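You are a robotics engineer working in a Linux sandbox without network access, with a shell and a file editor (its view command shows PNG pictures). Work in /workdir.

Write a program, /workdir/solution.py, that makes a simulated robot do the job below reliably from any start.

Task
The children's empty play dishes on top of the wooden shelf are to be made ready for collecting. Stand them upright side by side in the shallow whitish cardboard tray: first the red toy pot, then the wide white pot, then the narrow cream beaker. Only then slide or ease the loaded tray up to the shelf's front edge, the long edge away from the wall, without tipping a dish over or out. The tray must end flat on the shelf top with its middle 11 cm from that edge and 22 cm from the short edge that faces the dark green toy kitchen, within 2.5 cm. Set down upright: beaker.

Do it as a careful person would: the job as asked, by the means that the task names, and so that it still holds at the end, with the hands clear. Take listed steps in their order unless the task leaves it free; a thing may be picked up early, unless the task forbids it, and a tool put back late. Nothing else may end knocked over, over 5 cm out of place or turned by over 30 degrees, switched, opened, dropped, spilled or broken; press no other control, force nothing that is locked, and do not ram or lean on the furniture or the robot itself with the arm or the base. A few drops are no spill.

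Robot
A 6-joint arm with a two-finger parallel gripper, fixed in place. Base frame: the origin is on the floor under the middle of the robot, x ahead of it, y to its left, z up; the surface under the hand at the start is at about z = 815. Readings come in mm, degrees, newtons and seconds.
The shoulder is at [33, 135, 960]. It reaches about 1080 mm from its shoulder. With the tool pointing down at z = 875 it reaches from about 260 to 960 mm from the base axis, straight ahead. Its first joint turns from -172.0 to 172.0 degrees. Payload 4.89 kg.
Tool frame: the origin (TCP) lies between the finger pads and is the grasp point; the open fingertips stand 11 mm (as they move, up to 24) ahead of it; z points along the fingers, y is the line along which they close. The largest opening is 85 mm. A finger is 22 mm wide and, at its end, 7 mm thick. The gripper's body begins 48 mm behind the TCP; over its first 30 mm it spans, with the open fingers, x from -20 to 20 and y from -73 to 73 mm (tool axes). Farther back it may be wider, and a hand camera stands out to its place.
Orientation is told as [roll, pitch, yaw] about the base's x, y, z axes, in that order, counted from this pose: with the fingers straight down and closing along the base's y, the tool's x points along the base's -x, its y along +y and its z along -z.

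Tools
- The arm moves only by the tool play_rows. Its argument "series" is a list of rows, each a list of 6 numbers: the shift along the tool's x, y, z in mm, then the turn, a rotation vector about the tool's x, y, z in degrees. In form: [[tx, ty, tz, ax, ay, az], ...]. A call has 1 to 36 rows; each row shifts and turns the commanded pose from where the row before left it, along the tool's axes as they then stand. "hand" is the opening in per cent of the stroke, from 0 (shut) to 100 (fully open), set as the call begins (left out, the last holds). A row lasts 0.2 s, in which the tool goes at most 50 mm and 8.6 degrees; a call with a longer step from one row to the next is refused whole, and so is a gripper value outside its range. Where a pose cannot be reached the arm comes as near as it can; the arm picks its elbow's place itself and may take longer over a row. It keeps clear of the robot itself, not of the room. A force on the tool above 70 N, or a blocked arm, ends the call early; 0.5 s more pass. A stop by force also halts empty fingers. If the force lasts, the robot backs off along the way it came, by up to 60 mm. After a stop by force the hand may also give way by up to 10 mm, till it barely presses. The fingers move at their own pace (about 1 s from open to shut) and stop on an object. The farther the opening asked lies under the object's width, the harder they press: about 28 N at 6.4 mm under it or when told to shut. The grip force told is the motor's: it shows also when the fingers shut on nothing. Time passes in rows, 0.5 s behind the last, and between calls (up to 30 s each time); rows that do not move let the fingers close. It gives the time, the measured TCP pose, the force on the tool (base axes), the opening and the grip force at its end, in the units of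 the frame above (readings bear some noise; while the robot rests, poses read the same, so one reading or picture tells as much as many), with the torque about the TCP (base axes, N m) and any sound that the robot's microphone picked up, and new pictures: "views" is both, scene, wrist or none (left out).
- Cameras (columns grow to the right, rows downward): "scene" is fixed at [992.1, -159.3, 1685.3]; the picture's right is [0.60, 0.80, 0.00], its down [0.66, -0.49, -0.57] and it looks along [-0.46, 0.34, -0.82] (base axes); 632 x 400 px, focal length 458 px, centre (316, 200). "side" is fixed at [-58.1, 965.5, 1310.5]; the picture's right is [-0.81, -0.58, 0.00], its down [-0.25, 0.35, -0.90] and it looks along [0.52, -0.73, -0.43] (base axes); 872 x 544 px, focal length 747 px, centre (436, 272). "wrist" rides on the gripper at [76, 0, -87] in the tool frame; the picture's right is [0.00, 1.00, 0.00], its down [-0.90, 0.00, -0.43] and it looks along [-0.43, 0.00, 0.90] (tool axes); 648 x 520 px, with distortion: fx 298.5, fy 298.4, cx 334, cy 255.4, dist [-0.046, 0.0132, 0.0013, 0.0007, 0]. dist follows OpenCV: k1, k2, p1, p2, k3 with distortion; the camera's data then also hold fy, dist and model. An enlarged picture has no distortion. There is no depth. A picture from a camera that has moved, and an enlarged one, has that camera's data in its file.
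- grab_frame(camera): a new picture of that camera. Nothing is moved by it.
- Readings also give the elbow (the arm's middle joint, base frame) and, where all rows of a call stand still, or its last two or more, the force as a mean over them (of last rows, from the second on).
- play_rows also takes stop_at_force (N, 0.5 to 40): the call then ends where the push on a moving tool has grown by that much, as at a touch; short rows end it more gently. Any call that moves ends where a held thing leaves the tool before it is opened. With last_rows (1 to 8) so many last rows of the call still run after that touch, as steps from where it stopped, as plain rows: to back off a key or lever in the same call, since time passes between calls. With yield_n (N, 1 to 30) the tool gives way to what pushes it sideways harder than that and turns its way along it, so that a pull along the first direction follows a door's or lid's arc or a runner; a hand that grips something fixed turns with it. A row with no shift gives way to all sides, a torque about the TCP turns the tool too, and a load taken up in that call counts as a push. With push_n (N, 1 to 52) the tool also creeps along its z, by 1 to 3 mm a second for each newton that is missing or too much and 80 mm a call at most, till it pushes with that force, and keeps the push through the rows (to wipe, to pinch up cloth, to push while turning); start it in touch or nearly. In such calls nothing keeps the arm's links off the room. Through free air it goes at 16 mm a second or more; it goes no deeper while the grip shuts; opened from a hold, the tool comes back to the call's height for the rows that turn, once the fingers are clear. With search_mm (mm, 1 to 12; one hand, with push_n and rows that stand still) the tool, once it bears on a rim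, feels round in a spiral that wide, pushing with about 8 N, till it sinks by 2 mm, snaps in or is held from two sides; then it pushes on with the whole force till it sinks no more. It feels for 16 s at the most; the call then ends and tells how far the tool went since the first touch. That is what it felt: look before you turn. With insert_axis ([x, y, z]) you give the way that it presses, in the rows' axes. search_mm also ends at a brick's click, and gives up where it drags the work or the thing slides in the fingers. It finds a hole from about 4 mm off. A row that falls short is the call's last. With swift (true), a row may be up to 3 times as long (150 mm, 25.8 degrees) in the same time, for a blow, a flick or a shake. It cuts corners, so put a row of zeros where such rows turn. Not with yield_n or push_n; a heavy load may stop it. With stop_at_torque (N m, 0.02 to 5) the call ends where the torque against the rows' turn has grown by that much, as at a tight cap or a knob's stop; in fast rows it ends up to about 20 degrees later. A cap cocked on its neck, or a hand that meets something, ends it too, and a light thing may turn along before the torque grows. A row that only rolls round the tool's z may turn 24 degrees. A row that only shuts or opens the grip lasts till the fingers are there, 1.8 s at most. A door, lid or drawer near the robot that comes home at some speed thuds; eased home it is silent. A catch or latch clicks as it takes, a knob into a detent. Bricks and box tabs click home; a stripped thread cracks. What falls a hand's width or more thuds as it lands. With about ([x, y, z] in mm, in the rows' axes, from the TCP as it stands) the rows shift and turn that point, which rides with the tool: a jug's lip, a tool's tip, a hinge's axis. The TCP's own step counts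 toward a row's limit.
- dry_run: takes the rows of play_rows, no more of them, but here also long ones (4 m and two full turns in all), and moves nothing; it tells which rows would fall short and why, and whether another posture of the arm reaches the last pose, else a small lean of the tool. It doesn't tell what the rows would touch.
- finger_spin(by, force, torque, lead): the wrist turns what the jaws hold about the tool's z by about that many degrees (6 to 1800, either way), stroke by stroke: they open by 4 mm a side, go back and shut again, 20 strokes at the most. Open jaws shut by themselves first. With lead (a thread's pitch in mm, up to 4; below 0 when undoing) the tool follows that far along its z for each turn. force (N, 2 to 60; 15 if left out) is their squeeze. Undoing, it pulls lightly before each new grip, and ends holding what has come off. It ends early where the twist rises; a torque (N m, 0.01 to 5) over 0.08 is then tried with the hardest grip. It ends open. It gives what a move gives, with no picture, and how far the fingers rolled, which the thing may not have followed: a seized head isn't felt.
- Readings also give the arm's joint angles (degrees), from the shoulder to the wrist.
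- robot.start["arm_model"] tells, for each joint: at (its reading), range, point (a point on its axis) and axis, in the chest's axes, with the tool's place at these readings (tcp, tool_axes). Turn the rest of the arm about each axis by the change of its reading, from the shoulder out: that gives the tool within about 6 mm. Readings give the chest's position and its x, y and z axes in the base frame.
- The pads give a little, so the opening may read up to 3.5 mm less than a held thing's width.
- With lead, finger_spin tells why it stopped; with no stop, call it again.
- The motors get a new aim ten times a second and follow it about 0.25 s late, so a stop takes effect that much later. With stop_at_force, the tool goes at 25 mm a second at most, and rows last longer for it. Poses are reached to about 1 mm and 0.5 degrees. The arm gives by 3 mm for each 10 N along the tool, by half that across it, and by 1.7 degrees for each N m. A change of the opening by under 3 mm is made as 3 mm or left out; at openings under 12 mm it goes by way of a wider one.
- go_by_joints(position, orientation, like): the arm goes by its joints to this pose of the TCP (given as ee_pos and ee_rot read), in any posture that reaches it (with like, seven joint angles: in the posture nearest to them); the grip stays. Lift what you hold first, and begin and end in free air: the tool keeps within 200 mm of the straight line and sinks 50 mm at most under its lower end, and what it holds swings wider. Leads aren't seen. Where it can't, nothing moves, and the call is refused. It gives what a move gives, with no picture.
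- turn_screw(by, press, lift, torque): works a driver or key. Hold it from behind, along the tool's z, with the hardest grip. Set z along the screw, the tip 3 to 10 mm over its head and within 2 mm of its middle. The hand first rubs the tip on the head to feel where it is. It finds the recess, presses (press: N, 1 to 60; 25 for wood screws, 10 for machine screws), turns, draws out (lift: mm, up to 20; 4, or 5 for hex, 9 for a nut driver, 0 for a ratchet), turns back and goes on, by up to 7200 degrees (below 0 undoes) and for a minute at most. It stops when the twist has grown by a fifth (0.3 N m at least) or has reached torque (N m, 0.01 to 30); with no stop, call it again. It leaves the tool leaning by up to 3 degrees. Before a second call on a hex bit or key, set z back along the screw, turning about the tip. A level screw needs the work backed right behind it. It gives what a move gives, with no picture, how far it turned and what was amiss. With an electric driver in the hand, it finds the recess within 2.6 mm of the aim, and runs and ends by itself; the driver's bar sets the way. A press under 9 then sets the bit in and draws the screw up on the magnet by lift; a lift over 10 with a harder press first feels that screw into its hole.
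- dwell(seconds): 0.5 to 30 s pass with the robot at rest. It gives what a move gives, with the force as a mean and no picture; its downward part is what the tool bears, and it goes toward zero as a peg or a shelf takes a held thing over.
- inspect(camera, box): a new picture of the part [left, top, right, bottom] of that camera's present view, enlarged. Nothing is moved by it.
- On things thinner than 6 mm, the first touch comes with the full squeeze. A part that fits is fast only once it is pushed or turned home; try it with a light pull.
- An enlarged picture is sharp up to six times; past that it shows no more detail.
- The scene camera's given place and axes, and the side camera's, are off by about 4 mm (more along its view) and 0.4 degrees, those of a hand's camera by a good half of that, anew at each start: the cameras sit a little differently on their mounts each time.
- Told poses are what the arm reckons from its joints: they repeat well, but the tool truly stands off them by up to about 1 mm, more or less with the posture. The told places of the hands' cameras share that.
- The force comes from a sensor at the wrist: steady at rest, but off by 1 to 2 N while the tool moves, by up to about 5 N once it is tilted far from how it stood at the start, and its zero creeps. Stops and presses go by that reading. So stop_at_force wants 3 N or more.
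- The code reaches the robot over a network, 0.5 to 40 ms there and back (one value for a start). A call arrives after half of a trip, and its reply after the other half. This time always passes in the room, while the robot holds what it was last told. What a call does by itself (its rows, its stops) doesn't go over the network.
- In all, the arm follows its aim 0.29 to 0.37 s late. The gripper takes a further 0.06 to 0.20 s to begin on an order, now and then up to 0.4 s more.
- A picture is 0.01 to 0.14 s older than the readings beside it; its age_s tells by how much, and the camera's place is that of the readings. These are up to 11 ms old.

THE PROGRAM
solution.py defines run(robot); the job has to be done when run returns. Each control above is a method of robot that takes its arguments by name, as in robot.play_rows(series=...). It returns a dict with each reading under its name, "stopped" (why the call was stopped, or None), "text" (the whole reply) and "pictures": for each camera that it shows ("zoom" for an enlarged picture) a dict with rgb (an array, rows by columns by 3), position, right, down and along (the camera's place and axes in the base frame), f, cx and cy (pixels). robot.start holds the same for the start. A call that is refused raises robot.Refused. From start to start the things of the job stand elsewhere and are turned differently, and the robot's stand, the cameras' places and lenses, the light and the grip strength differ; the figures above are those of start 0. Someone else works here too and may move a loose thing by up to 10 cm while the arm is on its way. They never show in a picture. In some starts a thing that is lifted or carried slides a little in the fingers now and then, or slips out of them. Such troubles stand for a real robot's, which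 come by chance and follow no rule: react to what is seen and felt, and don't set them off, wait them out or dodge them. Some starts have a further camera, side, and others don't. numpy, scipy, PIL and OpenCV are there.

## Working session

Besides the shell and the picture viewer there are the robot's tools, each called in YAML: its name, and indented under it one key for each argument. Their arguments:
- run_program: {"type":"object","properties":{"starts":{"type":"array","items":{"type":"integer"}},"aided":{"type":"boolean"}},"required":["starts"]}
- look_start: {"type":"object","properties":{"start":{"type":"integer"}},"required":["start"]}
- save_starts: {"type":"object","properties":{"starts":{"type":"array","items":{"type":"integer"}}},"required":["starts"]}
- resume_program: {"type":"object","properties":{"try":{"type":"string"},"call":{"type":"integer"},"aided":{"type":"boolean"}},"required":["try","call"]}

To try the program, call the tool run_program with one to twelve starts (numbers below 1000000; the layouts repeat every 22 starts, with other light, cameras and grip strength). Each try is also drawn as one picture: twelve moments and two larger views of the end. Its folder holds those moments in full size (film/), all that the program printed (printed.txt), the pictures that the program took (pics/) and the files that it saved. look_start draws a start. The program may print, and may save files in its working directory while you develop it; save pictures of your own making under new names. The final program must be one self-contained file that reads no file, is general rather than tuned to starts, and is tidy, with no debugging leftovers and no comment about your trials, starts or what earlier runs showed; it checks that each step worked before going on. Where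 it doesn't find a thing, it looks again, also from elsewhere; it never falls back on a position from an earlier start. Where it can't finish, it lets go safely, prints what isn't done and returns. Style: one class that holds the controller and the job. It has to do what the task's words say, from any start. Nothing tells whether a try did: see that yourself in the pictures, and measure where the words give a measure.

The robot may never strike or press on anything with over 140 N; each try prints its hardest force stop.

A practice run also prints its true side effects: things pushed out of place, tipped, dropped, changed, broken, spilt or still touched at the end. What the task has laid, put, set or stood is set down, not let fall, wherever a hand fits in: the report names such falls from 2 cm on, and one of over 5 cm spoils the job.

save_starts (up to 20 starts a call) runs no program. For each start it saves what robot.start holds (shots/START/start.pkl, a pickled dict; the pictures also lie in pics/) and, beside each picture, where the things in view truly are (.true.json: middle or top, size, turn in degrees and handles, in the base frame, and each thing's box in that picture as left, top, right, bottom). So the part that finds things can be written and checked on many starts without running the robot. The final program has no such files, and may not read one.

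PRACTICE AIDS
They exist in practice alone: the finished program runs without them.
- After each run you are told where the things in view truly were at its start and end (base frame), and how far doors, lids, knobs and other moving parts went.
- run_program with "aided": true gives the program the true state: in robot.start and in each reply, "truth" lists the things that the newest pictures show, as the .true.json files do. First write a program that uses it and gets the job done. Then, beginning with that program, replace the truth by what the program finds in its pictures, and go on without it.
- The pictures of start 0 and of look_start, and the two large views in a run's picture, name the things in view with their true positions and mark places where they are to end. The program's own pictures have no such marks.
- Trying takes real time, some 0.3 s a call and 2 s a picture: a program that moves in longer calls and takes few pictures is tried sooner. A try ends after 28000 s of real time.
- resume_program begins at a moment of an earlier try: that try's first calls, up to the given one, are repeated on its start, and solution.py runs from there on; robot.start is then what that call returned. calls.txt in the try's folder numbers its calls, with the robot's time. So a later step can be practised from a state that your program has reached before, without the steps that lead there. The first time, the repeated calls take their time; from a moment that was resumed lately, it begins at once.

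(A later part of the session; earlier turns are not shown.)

View /tmp/m1.png

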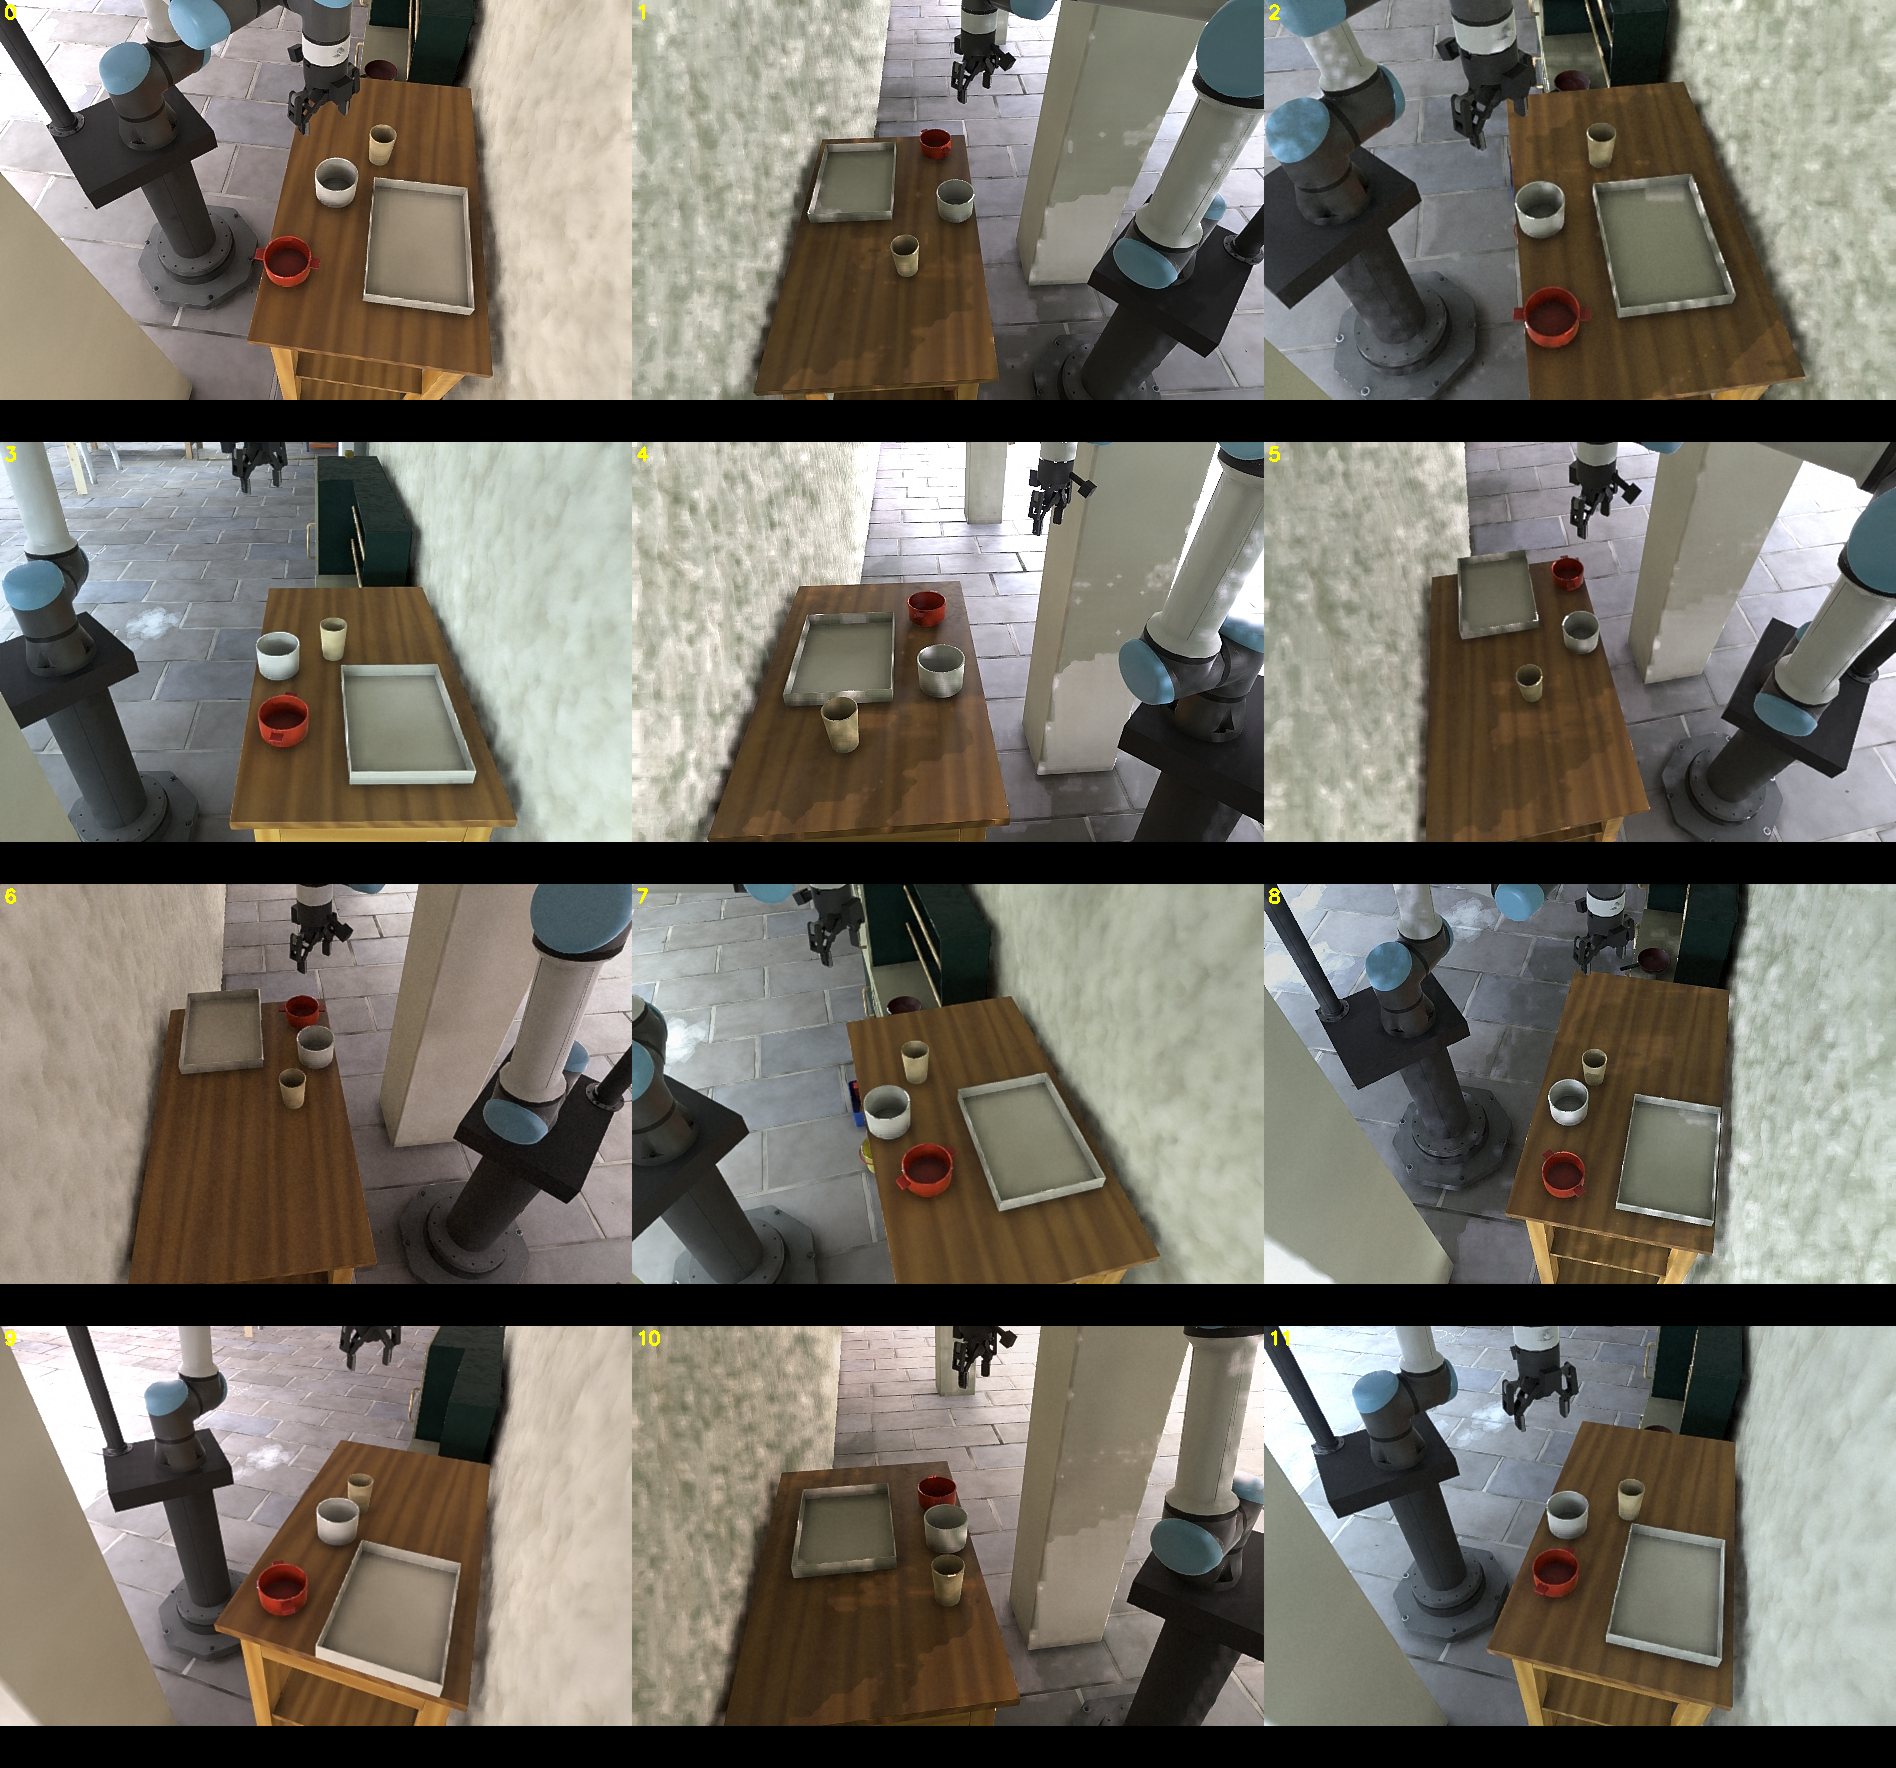

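View /tmp/m3.png

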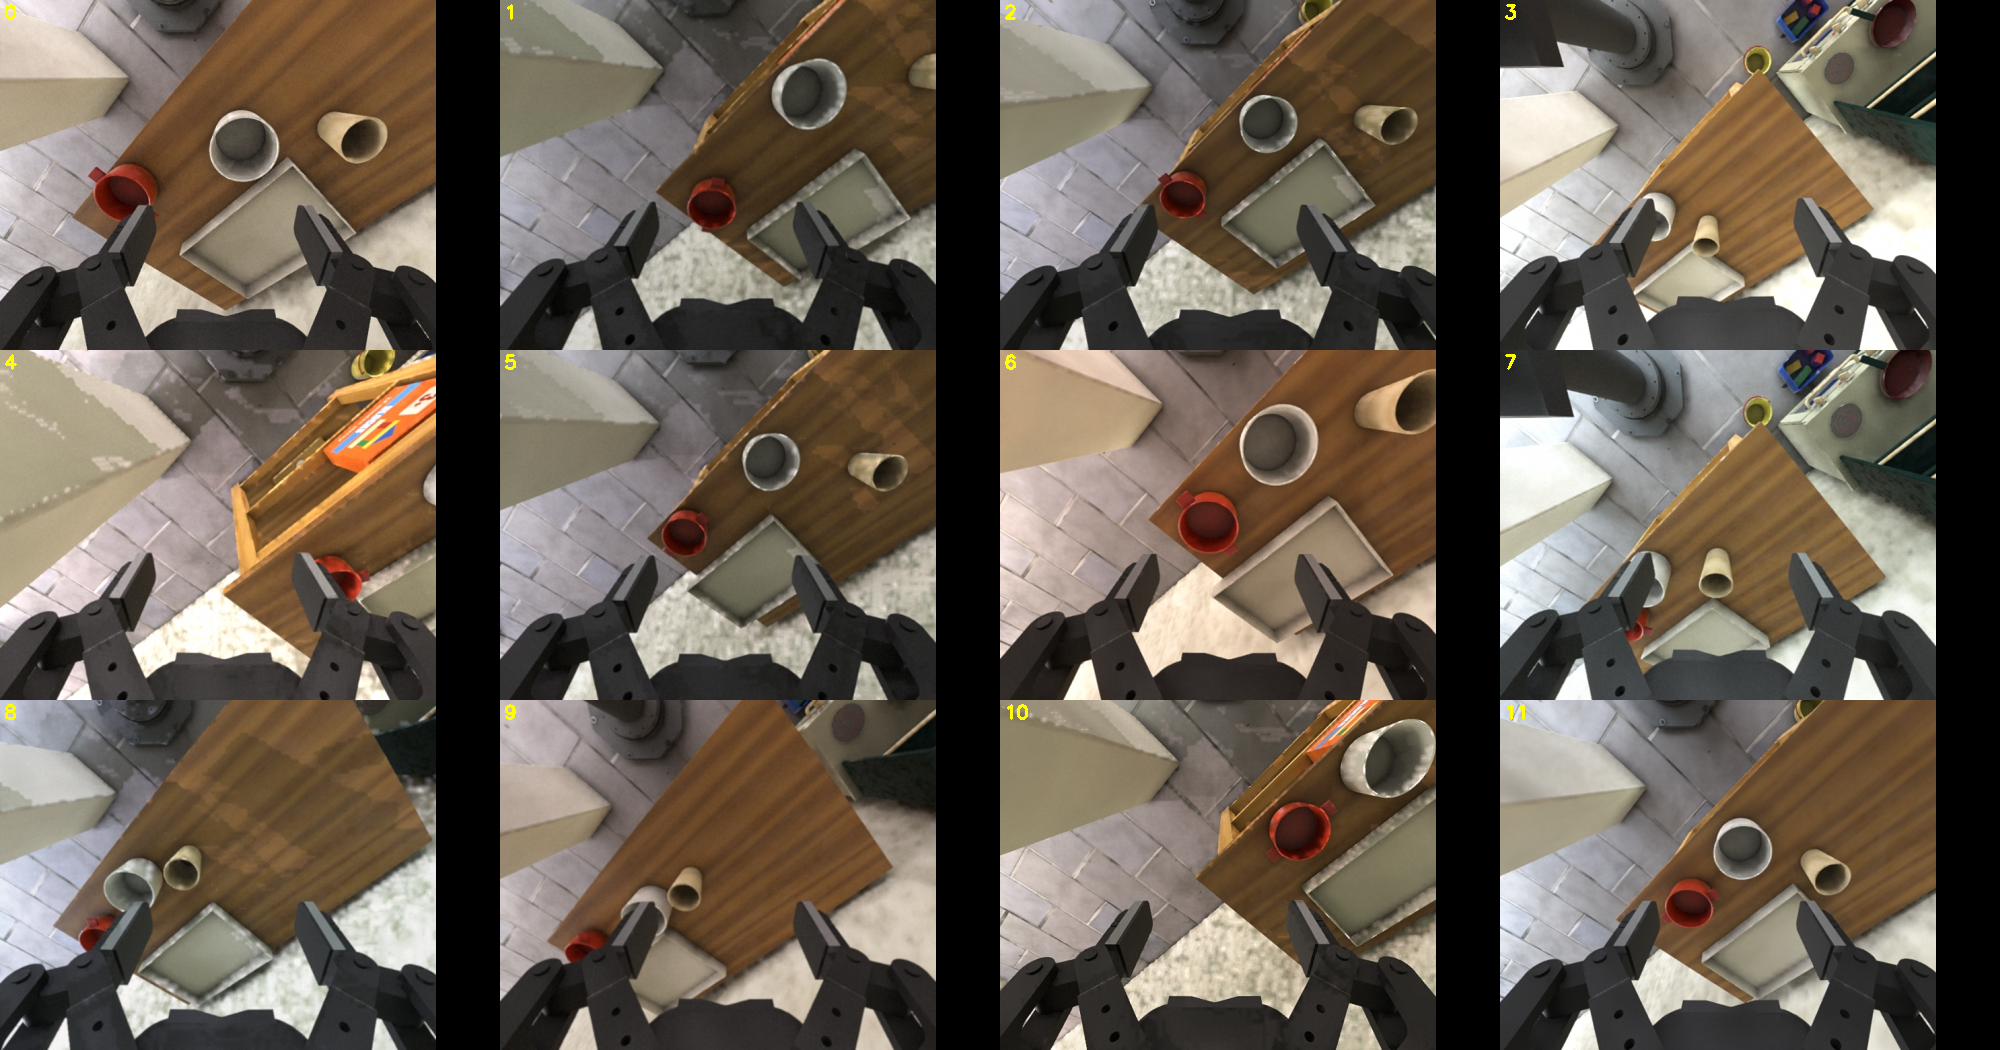

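```bash
cd /workdir; cat > util.py <<'E'
import pickle, json, glob, numpy as np, cv2
def load(s):
    st=pickle.load(open(f'shots/{s}/start.pkl','rb'))
    th={}
    for f in glob.glob(f'shots/{s}/pics/*.true.json'):
        for t in json.load(open(f))['things']: th[t['name']]=t
    return st,th
def project(p,P):
    d=np.asarray(P,float)-p['position']
    x=d@p['right'];y=d@p['down'];z=d@p['along']
    z=np.where(z>1,z,np.nan)
    x=x/z;y=y/z
    if 'dist' in p:
        k1,k2,p1,p2,k3=p['dist'];r2=x*x+y*y
        g=1+k1*r2+k2*r2**2+k3*r2**3
        x,y=x*g+2*p1*x*y+p2*(r2+2*x*x),y*g+p1*(r2+2*y*y)+2*p2*x*y
    return np.stack([p['cx']+p['f']*x,p['cy']+p.get('fy',p['f'])*y],-1)
def rect(p,o,yaw,z,hu=450,hv=300,s=1.0):
    a=np.radians(yaw);u=np.array([np.cos(a),np.sin(a),0]);v=np.array([-u[1],u[0],0])
    U,V=np.meshgrid(np.arange(-hu,hu,s),np.arange(hv,-hv,-s))
    P=np.array([o[0],o[1],z])+U[...,None]*u+V[...,None]*v
    q=np.nan_to_num(project(p,P),nan=-10).astype(np.float32)
    return cv2.remap(p['rgb'],q[...,0],q[...,1],cv2.INTER_LINEAR)
E
cat > r1.py <<'E'
from util import *
rows=[]
for s,cs in ((0,('scene','side')),(3,('scene','wrist')),(7,('scene','wrist'))):
    st,th=load(s); sh=th['pine shelf top']
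    r=[]
    for c in cs:
        im=rect(st['pictures'][c],sh['top'],sh['yaw'],815)[...,::-1].copy()
        cv2.rectangle(im,(90,100),(810,500),(0,255,0),1)
        cv2.rectangle(im,(450-387,70),(450+387,530),(255,255,0),1)
        r.append(im)
    rows.append(np.hstack(r))
cv2.imwrite('/tmp/r.png',np.vstack(rows))
E
python3 r1.py
```

```text
(no output)
```

View /tmp/r.png

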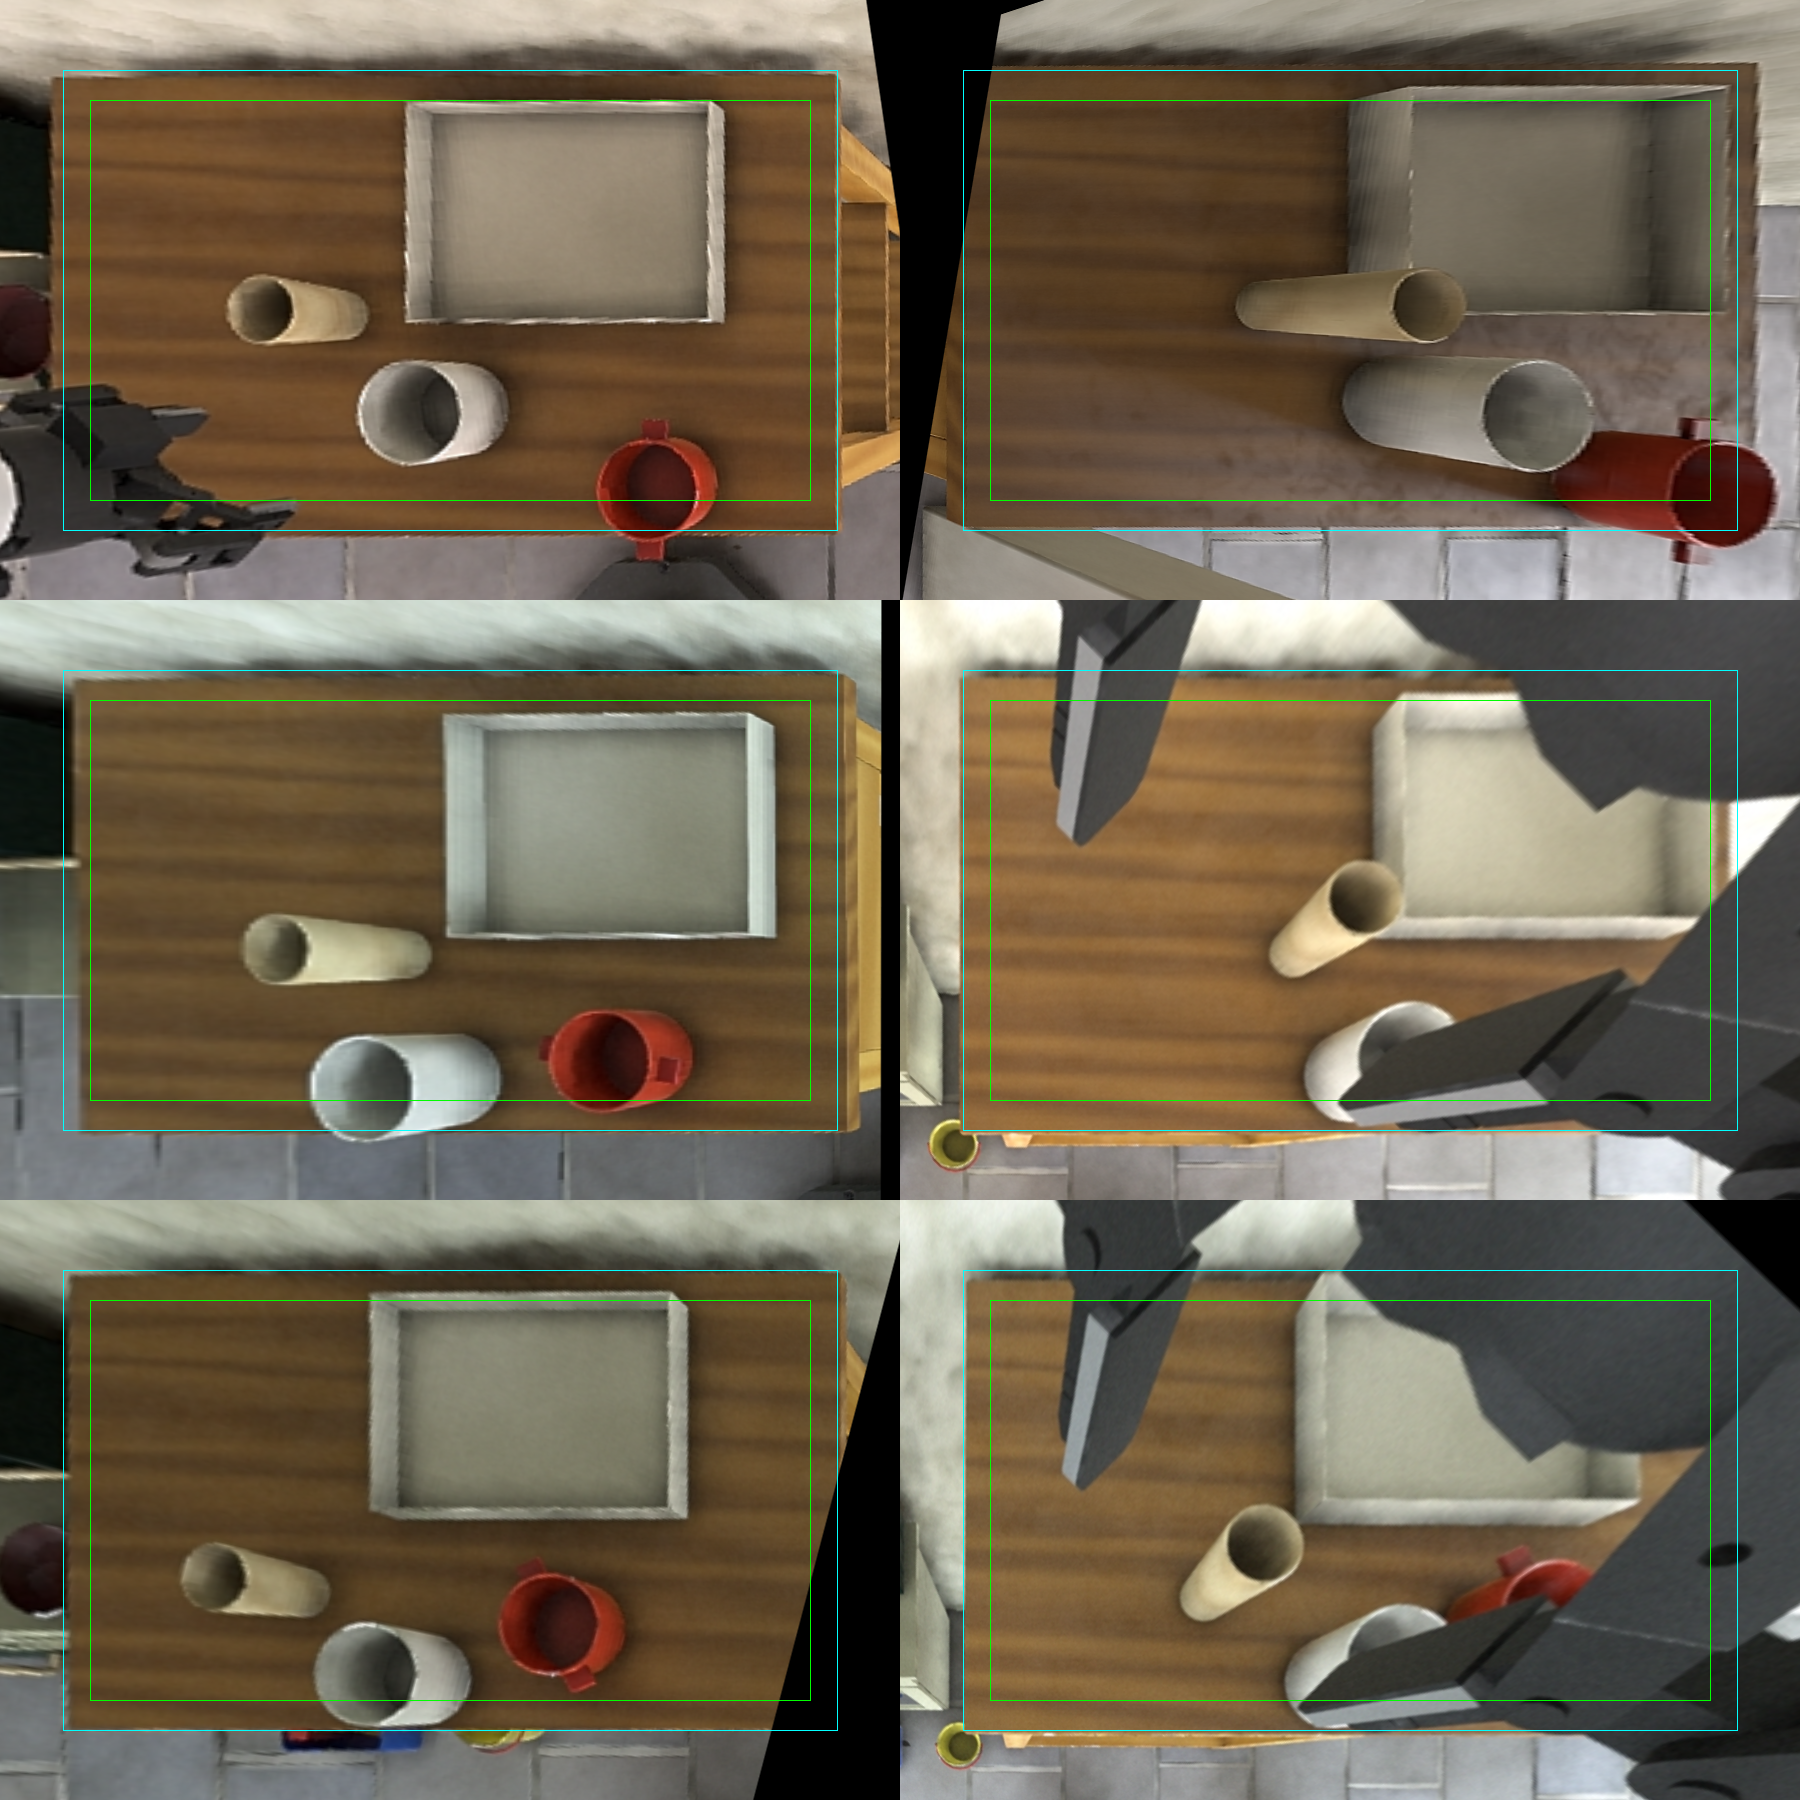

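```bash
cd /workdir; cat > solution.py <<'E'
import numpy as np, pickle
from scipy.spatial.transform import Rotation as Rot
R0=np.diag([-1.,1,-1])
def ori(yaw,pitch=0): return Rot.from_euler('z',yaw,degrees=True).as_matrix()@R0@Rot.from_euler('y',pitch,degrees=True).as_matrix()
class J:
    def __init__(s,r):
        s.r=r; s.last=r.start; s.log=[]; s.truth={}; s.note(r.start,'start')
    def note(s,x,tag=''):
        if 'ee_pos' in x: s.last=x
        for t in (x.get('truth') or []):
            if isinstance(t,dict): s.truth[t['name']]=t
        print(tag,{k:x.get(k) for k in ('clock','ee_pos','ee_rot','force','wrist_torque','gripper_width','finger_force','stopped')})
        return x
    def pose(s):
        return np.array(s.last['ee_pos']),Rot.from_euler('xyz',s.last['ee_rot'],degrees=True).as_matrix()@R0
    def move(s,p,R=None,v=40,w=8,tag='',**k):
        p0,Ra=s.pose()
        if R is None: R=Ra
        rv=Rot.from_matrix(Ra.T@R).as_rotvec()
        n=int(np.ceil(max(np.linalg.norm(p-p0)/v,np.degrees(np.linalg.norm(rv))/w,1)))
        rows=[];Rc=Ra
        for i in range(n):
            rows.append([*(Rc.T@(p-p0)/n),*np.degrees(rv/n)]); Rc=Rc@Rot.from_rotvec(rv/n).as_matrix()
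        rows=[[float(x) for x in r] for r in rows]
        while len(rows)>36:
            s.note(s.r.play_rows(series=rows[:36]),tag); rows=rows[36:]
        return s.note(s.r.play_rows(series=rows,**k),tag)
    def hand(s,mm,tag='hand',**k):
        return s.note(s.r.play_rows(series=[[0]*6],hand=mm/85*100,**k),tag)
    def go(s):
        print(type(s.r.start['truth']), s.r.start['truth'])
        T=s.truth; sh=T['pine shelf top']; o=np.array(sh['top']); 
        u=np.array([.7071,-.7071,0]); v=np.array([.7071,.7071,0]); Z=np.array([0,0,1.])
        x=s.move(o-200*u-60*v+330*Z,ori(45),tag='survey',views='both',hand=100)
        print(x['text']); print(x.keys())
        s.move(o+100*u-40*v+330*Z,ori(45),tag='survey',views='wrist')
        tr=np.array(T['white pairs tray']['centre']); tr[2]=815
        # red
        for name,slot,H,R in (('toy pot',(82,-20),50,45),('white oil pot',(-22,20),70,45)):
            t=T[name]; c=np.array(t['centre']); c[2]=815
            a=t['yaw']+90 if name=='toy pot' else 135
            d=np.array([np.cos(np.radians(a)),np.sin(np.radians(a)),0])
            g=c+R*d
            s.move(g+(H+120)*Z,ori(a-90),tag='hover',views='wrist',hand=40)
            x=s.r.inspect(camera='wrist',box=[100,100,400,340]); print(x['text'])
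            s.move(g+(H+50)*Z,tag='hover',views='wrist')
            s.move(g+(H-2)*Z,v=10,tag='down',views='wrist',stop_at_force=6)
            s.hand(0,views='both')
            s.note(s.r.dwell(seconds=0.6),'dwell')
            s.move(g+(H+42)*Z,v=10,tag='lift',views='both')
            s.note(s.r.dwell(seconds=0.6),'dwell')
            print(T[name])
            p=tr+slot[0]*u+slot[1]*v-R*u if name=='toy pot' else tr+slot[0]*u+slot[1]*v-R*u
            s.move(p+(H+42)*Z,ori(45),v=20,tag='carry',views='both')
            print(T[name])
            s.move(p+(H-6)*Z,v=4,tag='set',views='both',stop_at_force=4)
            print(T[name])
            s.hand(22,views='wrist')
            s.move(p+(H+120)*Z,v=20,tag='up',views='both')
            print(T[name])
        t=T['white beaker']; c=np.array(t['centre']); c[2]=815
        s.move(c+205*Z,ori(-45),tag='hover',views='wrist',hand=100)
        s.move(c+70*Z,v=15,tag='down',views='wrist',stop_at_force=6)
        s.hand(52,views='both')
        s.note(s.r.dwell(seconds=0.6),'dwell')
        s.move(c+112*Z,v=10,tag='lift',views='both')
        s.note(s.r.dwell(seconds=0.6),'dwell')
        p=tr-102*u-45*v
        s.move(p+112*Z,v=20,tag='carry',views='both')
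        s.move(p+66*Z,v=4,tag='set',views='both',stop_at_force=4)
        print(T['white beaker'])
        s.hand(80,views='wrist')
        s.move(p+260*Z,v=20,tag='up',views='both')
        print(T)
        g=tr-15*u-105*v
        s.move(g+200*Z,ori(-45),tag='hover',views='wrist',hand=30)
        s.move(g+34*Z,v=15,tag='down',views='both',stop_at_force=6)
        s.hand(0,views='both')
        goal=o-170*u-120*v
        for k in range(1,5):
            s.move(g+34*Z+(goal-tr)*k/4,ori(-45),v=10,tag='drag',views='scene')
            print(T['white pairs tray'])
        s.hand(25)
        s.move(g+(goal-tr)+250*Z,v=20,tag='up',views='both')
        print(T,goal)
def run(robot): J(robot).go()
E
```

```text
(no output)
```

run_program:
  starts: [0]
  aided: true

```text
start 0: the program ran to its end; ended at 93 s after 45 calls; force stops 0; side effects: none; picture: runs/003_start0/film.png
truly, at the start (base frame, mm): toy pot middle [613.0, 54.0, 840.0], turned 42.0 degrees; white pairs tray middle [734.0, 310.0, 831.0], turned -45.0 degrees; white oil pot middle [520.0, 253.0, 850.0], turned -144.0 degrees; white beaker middle [501.0, 405.0, 858.0], turned -153.0 degrees; pine shelf top top [578.0, 342.0, 815.0], turned -45.0 degrees
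truly, at the end (base frame, mm): toy pot middle [415.0, 308.0, 844.0], turned 45.0 degrees; white pairs tray middle [373.0, 377.0, 831.0], turned -45.0 degrees; white oil pot middle [371.0, 408.0, 854.0], turned -144.0 degrees; white beaker middle [270.0, 417.0, 862.0], turned -152.0 degrees; pine shelf top top [578.0, 342.0, 815.0], turned -45.0 degrees
rist_torque': [0.13, 0.0, -0.06], 'gripper_width': 2.8, 'finger_force': 23.2, 'stopped': None}
{'name': 'white pairs tray', 'centre': [645.0, 326.0, 831.0], 'size': [292.0, 212.0, 32.0], 'yaw': -45.0, 'tilt': 0, 'foot_top_z': [815.0, 847.0]}
drag {'clock': 83.3, 'ee_pos': [468.4, 279.5, 849.8], 'ee_rot': [0.1, -0.1, -44.9], 'force': [2.5, -0.2, 6.2], 'wrist_torque': [0.25, 0.2, -0.01], 'gripper_width': 2.8, 'finger_force': 23.7, 'stopped': None}
{'name': 'white pairs tray', 'centre': [553.0, 343.0, 831.0], 'size': [292.0, 212.0, 32.0], 'yaw': -45.0, 'tilt': 0, 'foot_top_z': [815.0, 847.0]}
drag {'clock': 85.9, 'ee_pos': [379.1, 296.7, 849.8], 'ee_rot': [0.2, -0.1, -44.9], 'force': [2.0, -1.6, 8.8], 'wrist_torque': [-0.15, -0.28, 0.01], 'gripper_width': 2.8, 'finger_force': 22.8, 'stopped': None}
{'name': 'white pairs tray', 'centre': [464.0, 360.0, 831.0], 'size': [292.0, 212.0, 32.0], 'yaw': -45.0, 'tilt': 0, 'foot_top_z': [815.0, 847.0]}
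drag {'clock': 88.5, 'ee_pos': [288.5, 313.2, 849.7], 'ee_rot': [0.2, -0.1, -44.9], 'force': [4.5, -1.9, 9.3], 'wrist_torque': [0.02, 0.08, 0.07], 'gripper_width': 2.8, 'finger_force': 23.4, 'stopped': None}
{'name': 'white pairs tray', 'centre': [373.0, 377.0, 831.0], 'size': [292.0, 212.0, 32.0], 'yaw': -45.0, 'tilt': 0, 'foot_top_z': [815.0, 847.0]}
hand {'clock': 90.2, 'ee_pos': [288.3, 314.2, 849.6], 'ee_rot': [0.1, -0.1, -44.9], 'force': [0.7, 0.1, 0.8], 'wrist_torque': [-0.01, 0.09, 0.01], 'gripper_width': 24.8, 'finger_force': 0.0, 'stopped': None}
up {'clock': 92.9, 'ee_pos': [289.5, 312.1, 1061.8], 'ee_rot': [0.0, 0.4, -44.9], 'force': [0.3, -0.3, -0.3], 'wrist_torque': [0.05, 0.05, 0.0], 'gripper_width': 24.8, 'finger_force': 0.0, 'stopped': None}
{'toy pot': {'name': 'toy pot', 'centre': [415.0, 308.0, 844.0], 'size': [132.0, 94.0, 50.0], 'yaw': 45.0, 'tilt': 0, 'foot_top_z': [819.0, 869.0]}, 'white pairs tray': {'name': 'white pairs tray', 'centre': [373.0, 377.0, 831.0], 'size': [292.0, 212.0, 32.0], 'yaw': -45.0, 'tilt': 0, 'foot_top_z': [815.0, 847.0]}, 'white oil pot': {'name': 'white oil pot', 'centre': [371.0, 408.0, 854.0], 'size': [96.0, 94.0, 70.0], 'yaw': -144.0, 'tilt': 0, 'foot_top_z': [819.0, 889.0]}, 'white beaker': {'name': 'white beaker', 'centre': [270.0, 417.0, 862.0], 'size': [62.0, 60.0, 85.0], 'yaw': -152.0, 'tilt': 0, 'foot_top_z': [819.0, 904.0]}, 'pine shelf top': {'name': 'pine shelf top', 'top': [578.0, 342.0, 815.0], 'size': [720.0, 400.0], 'yaw': -45.0}} [372.941 377.355 815.   ]
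```

```bash
cd /workdir; ls runs/003_start0 runs/003_start0/pics | tr '\n' ' '; echo; cut -c1-260 runs/003_start0/printed.txt | sed "s/'//g; s/gripper_width/w/; s/finger_force/ff/; s/wrist_torque/tq/; s/stopped: None//"
```

```text
runs/003_start0: calls.txt film film.png pics printed.txt solution.py  runs/003_start0/pics: 000_scene.json 000_scene.png 000_side.json 000_side.png 000_wrist.json 000_wrist.png 001_scene.json 001_scene.png 001_wrist.json 001_wrist.png 002_wrist.json 002_wrist.png 003_wrist.json 003_wrist.png 004_zoom.json 004_zoom.png 005_wrist.json 005_wrist.png 007_wrist.json 007_wrist.png 008_scene.json 008_scene.png 008_wrist.json 008_wrist.png 010_scene.json 010_scene.png 010_wrist.json 010_wrist.png 012_scene.json 012_scene.png 012_wrist.json 012_wrist.png 013_scene.json 013_scene.png 013_wrist.json 013_wrist.png 014_wrist.json 014_wrist.png 015_scene.json 015_scene.png 015_wrist.json 015_wrist.png 016_wrist.json 016_wrist.png 017_zoom.json 017_zoom.png 018_wrist.json 018_wrist.png 019_wrist.json 019_wrist.png 021_scene.json 021_scene.png 021_wrist.json 021_wrist.png 023_scene.json 023_scene.png 023_wrist.json 023_wrist.png 025_scene.json 025_scene.png 025_wrist.json 025_wrist.png 026_scene.json 026_scene.png 026_wrist.json 026_wrist.png 027_wrist.json 027_wrist.png 028_scene.json 028_scene.png 028_wrist.json 028_wrist.png 029_wrist.json 029_wrist.png 030_wrist.json 030_wrist.png 032_scene.json 032_scene.png 032_wrist.json 032_wrist.png 034_scene.json 034_scene.png 034_wrist.json 034_wrist.png 036_scene.json 036_scene.png 036_wrist.json 036_wrist.png 037_scene.json 037_scene.png 037_wrist.json 037_wrist.png 038_wrist.json 038_wrist.png 039_scene.json 039_scene.png 039_wrist.json 039_wrist.png 040_wrist.json 040_wrist.png 041_scene.json 041_scene.png 041_wrist.json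 041_wrist.png 042_scene.json 042_scene.png 042_wrist.json 042_wrist.png 043_scene.json 043_scene.png 044_scene.json 044_scene.png 045_scene.json 045_scene.png 046_scene.json 046_scene.png 048_scene.json 048_scene.png 048_wrist.json 048_wrist.png 
start {clock: 0.0, ee_pos: [504.4, 226.1, 1059.9], ee_rot: [0.0, 0.1, 0.0], force: [0.0, 0.0, 0.0], tq: [0.0, 0.0, 0.0], w: 85.2, ff: 0.0, }
<class list> [{name: toy pot, centre: [613.0, 54.0, 840.0], size: [132.0, 94.0, 50.0], yaw: 42.0, tilt: 0, foot_top_z: [815.0, 865.0]}, {name: white pairs tray, centre: [734.0, 310.0, 831.0], size: [292.0, 212.0, 32.0], yaw: -45.0, t
survey {clock: 2.2, ee_pos: [393.6, 441.1, 1145.1], ee_rot: [-0.1, 0.1, 45.1], force: [0.5, -0.2, 0.3], tq: [0.03, 0.05, 0.03], w: 85.2, ff: 0.1, }
clock: 2.2
ee_pos: [393.6, 441.1, 1145.1]
ee_rot: [-0.1, 0.1, 45.1]
force: [0.5, -0.2, 0.3]
tq: [0.03, 0.05, 0.03]
w: 85.2
ff: 0.1
joint angles: [38.9, 6.1, 0.0, 83.2, 89.2, 90.1, -6.2]
elbow: [90.9, 34.0, 1382.9]
joints allow a turn about the tools z of: [180.0, -160.0]
chest position: [-0.0, 0.1, 960.1]
chest axes: [[1.0, 0.0001, 0.0], [-0.0001, 1.0, 0.0], [0.0, 0.0, 1.0]]
dict_keys([stopped, text, clock, ee_pos, ee_rot, force, tq, w, ff, joint angles, elbow, "joints allow a turn about the tools z of", chest position, chest axes, truth, pictures])
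survey {clock: 4.4, ee_pos: [621.0, 241.6, 1145.1], ee_rot: [0.2, 0.1, 45.1], force: [0.1, -0.5, 0.9], tq: [0.07, 0.02, 0.02], w: 85.2, ff: 0.0, }
hover {clock: 6.2, ee_pos: [582.9, 88.1, 983.6], ee_rot: [0.0, -0.5, 41.7], force: [0.0, -0.5, 0.4], tq: [0.06, 0.02, 0.01], w: 34.4, ff: 0.0, }
2.09 times; it has an f, cx and cy of its own
hover {clock: 7.2, ee_pos: [582.6, 87.5, 915.8], ee_rot: [-0.1, -0.3, 41.7], force: [0.0, -0.1, 0.5], tq: [-0.01, 0.0, 0.0], w: 34.4, ff: 0.1, }
down {clock: 9.9, ee_pos: [582.8, 87.6, 863.0], ee_rot: [-0.1, -0.3, 41.7], force: [0.8, -0.4, 0.6], tq: [0.05, 0.08, 0.02], w: 34.4, ff: 0.0, }
hand {clock: 11.3, ee_pos: [583.5, 87.1, 865.8], ee_rot: [-1.2, -0.4, 41.8], force: [0.6, -1.1, 5.3], tq: [-0.3, -0.43, 0.05], w: 4.0, ff: 24.1, }
dwell {clock: 12.4, ee_pos: [583.4, 87.1, 865.9], ee_rot: [-1.2, -0.4, 41.8], force: [0.2, -1.2, 5.4], tq: [-0.28, -0.46, 0.05], w: 4.0, ff: 24.2, }
lift {clock: 14.0, ee_pos: [582.8, 86.9, 904.0], ee_rot: [-0.1, -0.3, 41.7], force: [0.4, -0.5, -0.3], tq: [0.08, 0.06, -0.01], w: 3.6, ff: 23.5, }
dwell {clock: 15.2, ee_pos: [583.0, 86.9, 904.0], ee_rot: [-0.1, -0.3, 41.7], force: [0.3, -0.7, -0.3], tq: [0.1, 0.05, 0.01], w: 3.6, ff: 23.4, }
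{name: toy pot, centre: [612.0, 55.0, 877.0], size: [132.0, 94.0, 50.0], yaw: 42.0, tilt: 5, foot_top_z: [848.0, 906.0]}
carry {clock: 18.5, ee_pos: [745.9, 270.1, 906.3], ee_rot: [0.0, -0.2, 45.2], force: [0.3, -0.4, 0.2], tq: [0.06, 0.04, 0.0], w: 3.6, ff: 23.8, }
{name: toy pot, centre: [776.0, 240.0, 880.0], size: [132.0, 94.0, 50.0], yaw: 46.0, tilt: 5, foot_top_z: [850.0, 909.0]}
set {clock: 21.2, ee_pos: [745.9, 270.7, 873.5], ee_rot: [-0.1, -0.2, 45.2], force: [0.2, -0.8, -0.3], tq: [0.09, 0.0, 0.01], w: 3.6, ff: 23.6, stopped: "stopped in row 11: the force on the tool changed by as muc
{name: toy pot, centre: [777.0, 240.0, 847.0], size: [132.0, 94.0, 50.0], yaw: 46.0, tilt: 5, foot_top_z: [818.0, 876.0]}
hand {clock: 22.4, ee_pos: [745.9, 270.7, 873.5], ee_rot: [-0.1, -0.2, 45.2], force: [0.0, -0.8, 0.1], tq: [0.09, 0.03, 0.0], w: 22.0, ff: 0.2, }
up {clock: 24.2, ee_pos: [746.3, 269.7, 984.9], ee_rot: [-0.1, -0.2, 45.2], force: [0.3, 0.2, 0.1], tq: [-0.03, 0.04, 0.0], w: 22.0, ff: 0.2, }
{name: toy pot, centre: [777.0, 241.0, 844.0], size: [132.0, 94.0, 50.0], yaw: 45.0, tilt: 0, foot_top_z: [819.0, 869.0]}
hover {clock: 26.5, ee_pos: [488.0, 285.5, 1005.6], ee_rot: [0.1, 0.2, 44.8], force: [0.1, 0.0, 0.2], tq: [0.02, 0.02, -0.01], w: 34.0, ff: 0.2, }
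2.09 times; it has an f, cx and cy of its own
hover {clock: 27.5, ee_pos: [488.7, 284.1, 934.8], ee_rot: [0.2, 0.3, 44.7], force: [0.3, -0.2, 0.4], tq: [0.04, 0.05, 0.02], w: 34.0, ff: 0.0, }
down {clock: 30.1, ee_pos: [488.4, 284.4, 883.5], ee_rot: [0.2, 0.2, 44.7], force: [-0.1, -0.1, 0.4], tq: [0.0, -0.01, 0.03], w: 34.0, ff: 0.1, }
hand {clock: 31.5, ee_pos: [488.9, 284.1, 884.7], ee_rot: [-0.4, 0.2, 44.6], force: [0.9, -0.4, 3.6], tq: [-0.23, -0.09, -0.01], w: 5.6, ff: 26.5, }
dwell {clock: 32.7, ee_pos: [488.9, 284.1, 884.8], ee_rot: [-0.4, 0.2, 44.6], force: [0.8, -0.2, 3.6], tq: [-0.28, -0.12, -0.01], w: 5.6, ff: 26.0, }
lift {clock: 34.2, ee_pos: [488.1, 285.0, 925.6], ee_rot: [0.2, 0.2, 44.7], force: [0.1, -0.1, -0.4], tq: [0.02, 0.03, 0.0], w: 5.2, ff: 25.7, }
dwell {clock: 35.4, ee_pos: [488.2, 285.0, 925.5], ee_rot: [0.2, 0.2, 44.7], force: [0.4, 0.2, -0.4], tq: [-0.02, 0.05, 0.0], w: 5.2, ff: 25.6, }
{name: white oil pot, centre: [519.0, 254.0, 890.0], size: [96.0, 94.0, 70.0], yaw: -145.0, tilt: 3, foot_top_z: [853.0, 928.0]}
carry {clock: 38.4, ee_pos: [700.7, 372.8, 927.0], ee_rot: [-0.1, 0.1, 45.2], force: [0.7, -0.2, 0.0], tq: [0.04, 0.08, 0.02], w: 5.2, ff: 26.3, }
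{name: white oil pot, centre: [732.0, 342.0, 892.0], size: [96.0, 94.0, 70.0], yaw: -145.0, tilt: 2, foot_top_z: [855.0, 929.0]}
set {clock: 41.4, ee_pos: [701.0, 371.4, 890.0], ee_rot: [-0.2, 0.1, 45.2], force: [0.2, -0.3, 1.2], tq: [0.0, -0.01, 0.01], w: 5.2, ff: 25.7, stopped: "stopped in row 12: the force on the tool changed by as much
{name: white oil pot, centre: [732.0, 340.0, 855.0], size: [96.0, 94.0, 70.0], yaw: -145.0, tilt: 2, foot_top_z: [819.0, 892.0]}
hand {clock: 42.6, ee_pos: [701.0, 371.4, 890.0], ee_rot: [-0.2, 0.1, 45.2], force: [0.0, 0.0, 0.5], tq: [0.01, 0.0, 0.0], w: 22.0, ff: 0.0, }
up {clock: 44.4, ee_pos: [700.4, 371.3, 1005.4], ee_rot: [-0.2, 0.1, 45.2], force: [0.3, -0.7, -0.3], tq: [0.09, 0.04, 0.02], w: 22.0, ff: 0.1, }
{name: white oil pot, centre: [732.0, 340.0, 854.0], size: [96.0, 94.0, 70.0], yaw: -144.0, tilt: 0, foot_top_z: [819.0, 889.0]}
hover {clock: 47.4, ee_pos: [500.8, 404.7, 1019.8], ee_rot: [0.3, -0.3, -45.2], force: [0.2, -0.6, 0.0], tq: [0.09, 0.02, 0.01], w: 85.2, ff: 0.1, }
down {clock: 53.4, ee_pos: [500.0, 405.9, 884.8], ee_rot: [0.2, -0.2, -45.0], force: [0.1, -0.7, 0.7], tq: [0.09, 0.01, 0.02], w: 85.2, ff: 0.0, }
hand {clock: 55.4, ee_pos: [500.0, 405.8, 885.6], ee_rot: [0.3, -0.1, -45.0], force: [0.2, -0.5, 3.2], tq: [0.08, 0.11, 0.0], w: 59.2, ff: 26.1, }
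dwell {clock: 56.5, ee_pos: [500.1, 405.7, 885.6], ee_rot: [0.3, -0.1, -45.0], force: [-0.1, -0.5, 3.3], tq: [0.07, 0.05, 0.01], w: 59.2, ff: 26.8, }
lift {clock: 58.1, ee_pos: [500.9, 405.3, 926.3], ee_rot: [0.3, -0.2, -45.0], force: [0.3, 0.0, 0.1], tq: [0.0, 0.04, 0.01], w: 59.2, ff: 26.0, }
dwell {clock: 59.2, ee_pos: [501.0, 405.3, 926.1], ee_rot: [0.3, -0.2, -45.0], force: [0.5, 0.1, -0.2], tq: [-0.02, 0.07, 0.01], w: 59.2, ff: 25.7, }
carry {clock: 61.4, ee_pos: [630.3, 349.9, 925.9], ee_rot: [0.1, 0.0, -45.0], force: [0.2, -0.2, -0.5], tq: [0.01, 0.03, 0.01], w: 59.2, ff: 26.2, }
set {clock: 64.3, ee_pos: [630.1, 350.2, 889.3], ee_rot: [0.1, 0.0, -45.0], force: [-0.2, -0.8, 1.0], tq: [0.1, -0.03, 0.03], w: 59.2, ff: 25.9, stopped: "stopped in row 12: the force on the tool changed by as mu
{name: white beaker, centre: [631.0, 349.0, 862.0], size: [62.0, 60.0, 85.0], yaw: -153.0, tilt: 0, foot_top_z: [819.0, 904.0]}
hand {clock: 65.5, ee_pos: [630.1, 350.2, 889.3], ee_rot: [0.1, 0.0, -45.0], force: [0.0, -0.7, 0.5], tq: [0.09, -0.01, 0.03], w: 80.0, ff: 0.1, }
up {clock: 68.1, ee_pos: [630.1, 350.1, 1075.3], ee_rot: [0.2, 0.0, -45.0], force: [0.3, -0.6, -0.3], tq: [0.08, 0.06, 0.01], w: 80.0, ff: 0.0, }
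{toy pot: {name: toy pot, centre: [777.0, 241.0, 844.0], size: [132.0, 94.0, 50.0], yaw: 45.0, tilt: 0, foot_top_z: [819.0, 869.0]}, white pairs tray: {name: white pairs tray, centre: [734.0, 310.0, 831.0], size: [292.0, 212.0, 32.0],
hover {clock: 69.5, ee_pos: [649.1, 245.8, 1014.5], ee_rot: [0.2, 0.2, -44.9], force: [-0.2, 0.2, 0.3], tq: [-0.04, -0.03, 0.02], w: 25.6, ff: 0.0, }
down {clock: 76.7, ee_pos: [649.2, 245.7, 849.8], ee_rot: [0.1, 0.1, -45.0], force: [0.2, -0.8, 0.4], tq: [0.1, 0.01, 0.01], w: 25.6, ff: 0.1, }
hand {clock: 78.1, ee_pos: [649.2, 245.7, 849.7], ee_rot: [-0.3, 0.0, -44.9], force: [0.1, -1.1, 0.6], tq: [0.16, 0.07, 0.02], w: 2.8, ff: 23.4, }
drag {clock: 80.7, ee_pos: [559.8, 263.4, 849.9], ee_rot: [0.0, -0.1, -45.3], force: [2.1, -1.6, 3.2], tq: [0.13, 0.0, -0.06], w: 2.8, ff: 23.2, }
{name: white pairs tray, centre: [645.0, 326.0, 831.0], size: [292.0, 212.0, 32.0], yaw: -45.0, tilt: 0, foot_top_z: [815.0, 847.0]}
drag {clock: 83.3, ee_pos: [468.4, 279.5, 849.8], ee_rot: [0.1, -0.1, -44.9], force: [2.5, -0.2, 6.2], tq: [0.25, 0.2, -0.01], w: 2.8, ff: 23.7, }
{name: white pairs tray, centre: [553.0, 343.0, 831.0], size: [292.0, 212.0, 32.0], yaw: -45.0, tilt: 0, foot_top_z: [815.0, 847.0]}
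drag {clock: 85.9, ee_pos: [379.1, 296.7, 849.8], ee_rot: [0.2, -0.1, -44.9], force: [2.0, -1.6, 8.8], tq: [-0.15, -0.28, 0.01], w: 2.8, ff: 22.8, }
{name: white pairs tray, centre: [464.0, 360.0, 831.0], size: [292.0, 212.0, 32.0], yaw: -45.0, tilt: 0, foot_top_z: [815.0, 847.0]}
drag {clock: 88.5, ee_pos: [288.5, 313.2, 849.7], ee_rot: [0.2, -0.1, -44.9], force: [4.5, -1.9, 9.3], tq: [0.02, 0.08, 0.07], w: 2.8, ff: 23.4, }
{name: white pairs tray, centre: [373.0, 377.0, 831.0], size: [292.0, 212.0, 32.0], yaw: -45.0, tilt: 0, foot_top_z: [815.0, 847.0]}
hand {clock: 90.2, ee_pos: [288.3, 314.2, 849.6], ee_rot: [0.1, -0.1, -44.9], force: [0.7, 0.1, 0.8], tq: [-0.01, 0.09, 0.01], w: 24.8, ff: 0.0, }
up {clock: 92.9, ee_pos: [289.5, 312.1, 1061.8], ee_rot: [0.0, 0.4, -44.9], force: [0.3, -0.3, -0.3], tq: [0.05, 0.05, 0.0], w: 24.8, ff: 0.0, }
{toy pot: {name: toy pot, centre: [415.0, 308.0, 844.0], size: [132.0, 94.0, 50.0], yaw: 45.0, tilt: 0, foot_top_z: [819.0, 869.0]}, white pairs tray: {name: white pairs tray, centre: [373.0, 377.0, 831.0], size: [292.0, 212.0, 32.0],
```

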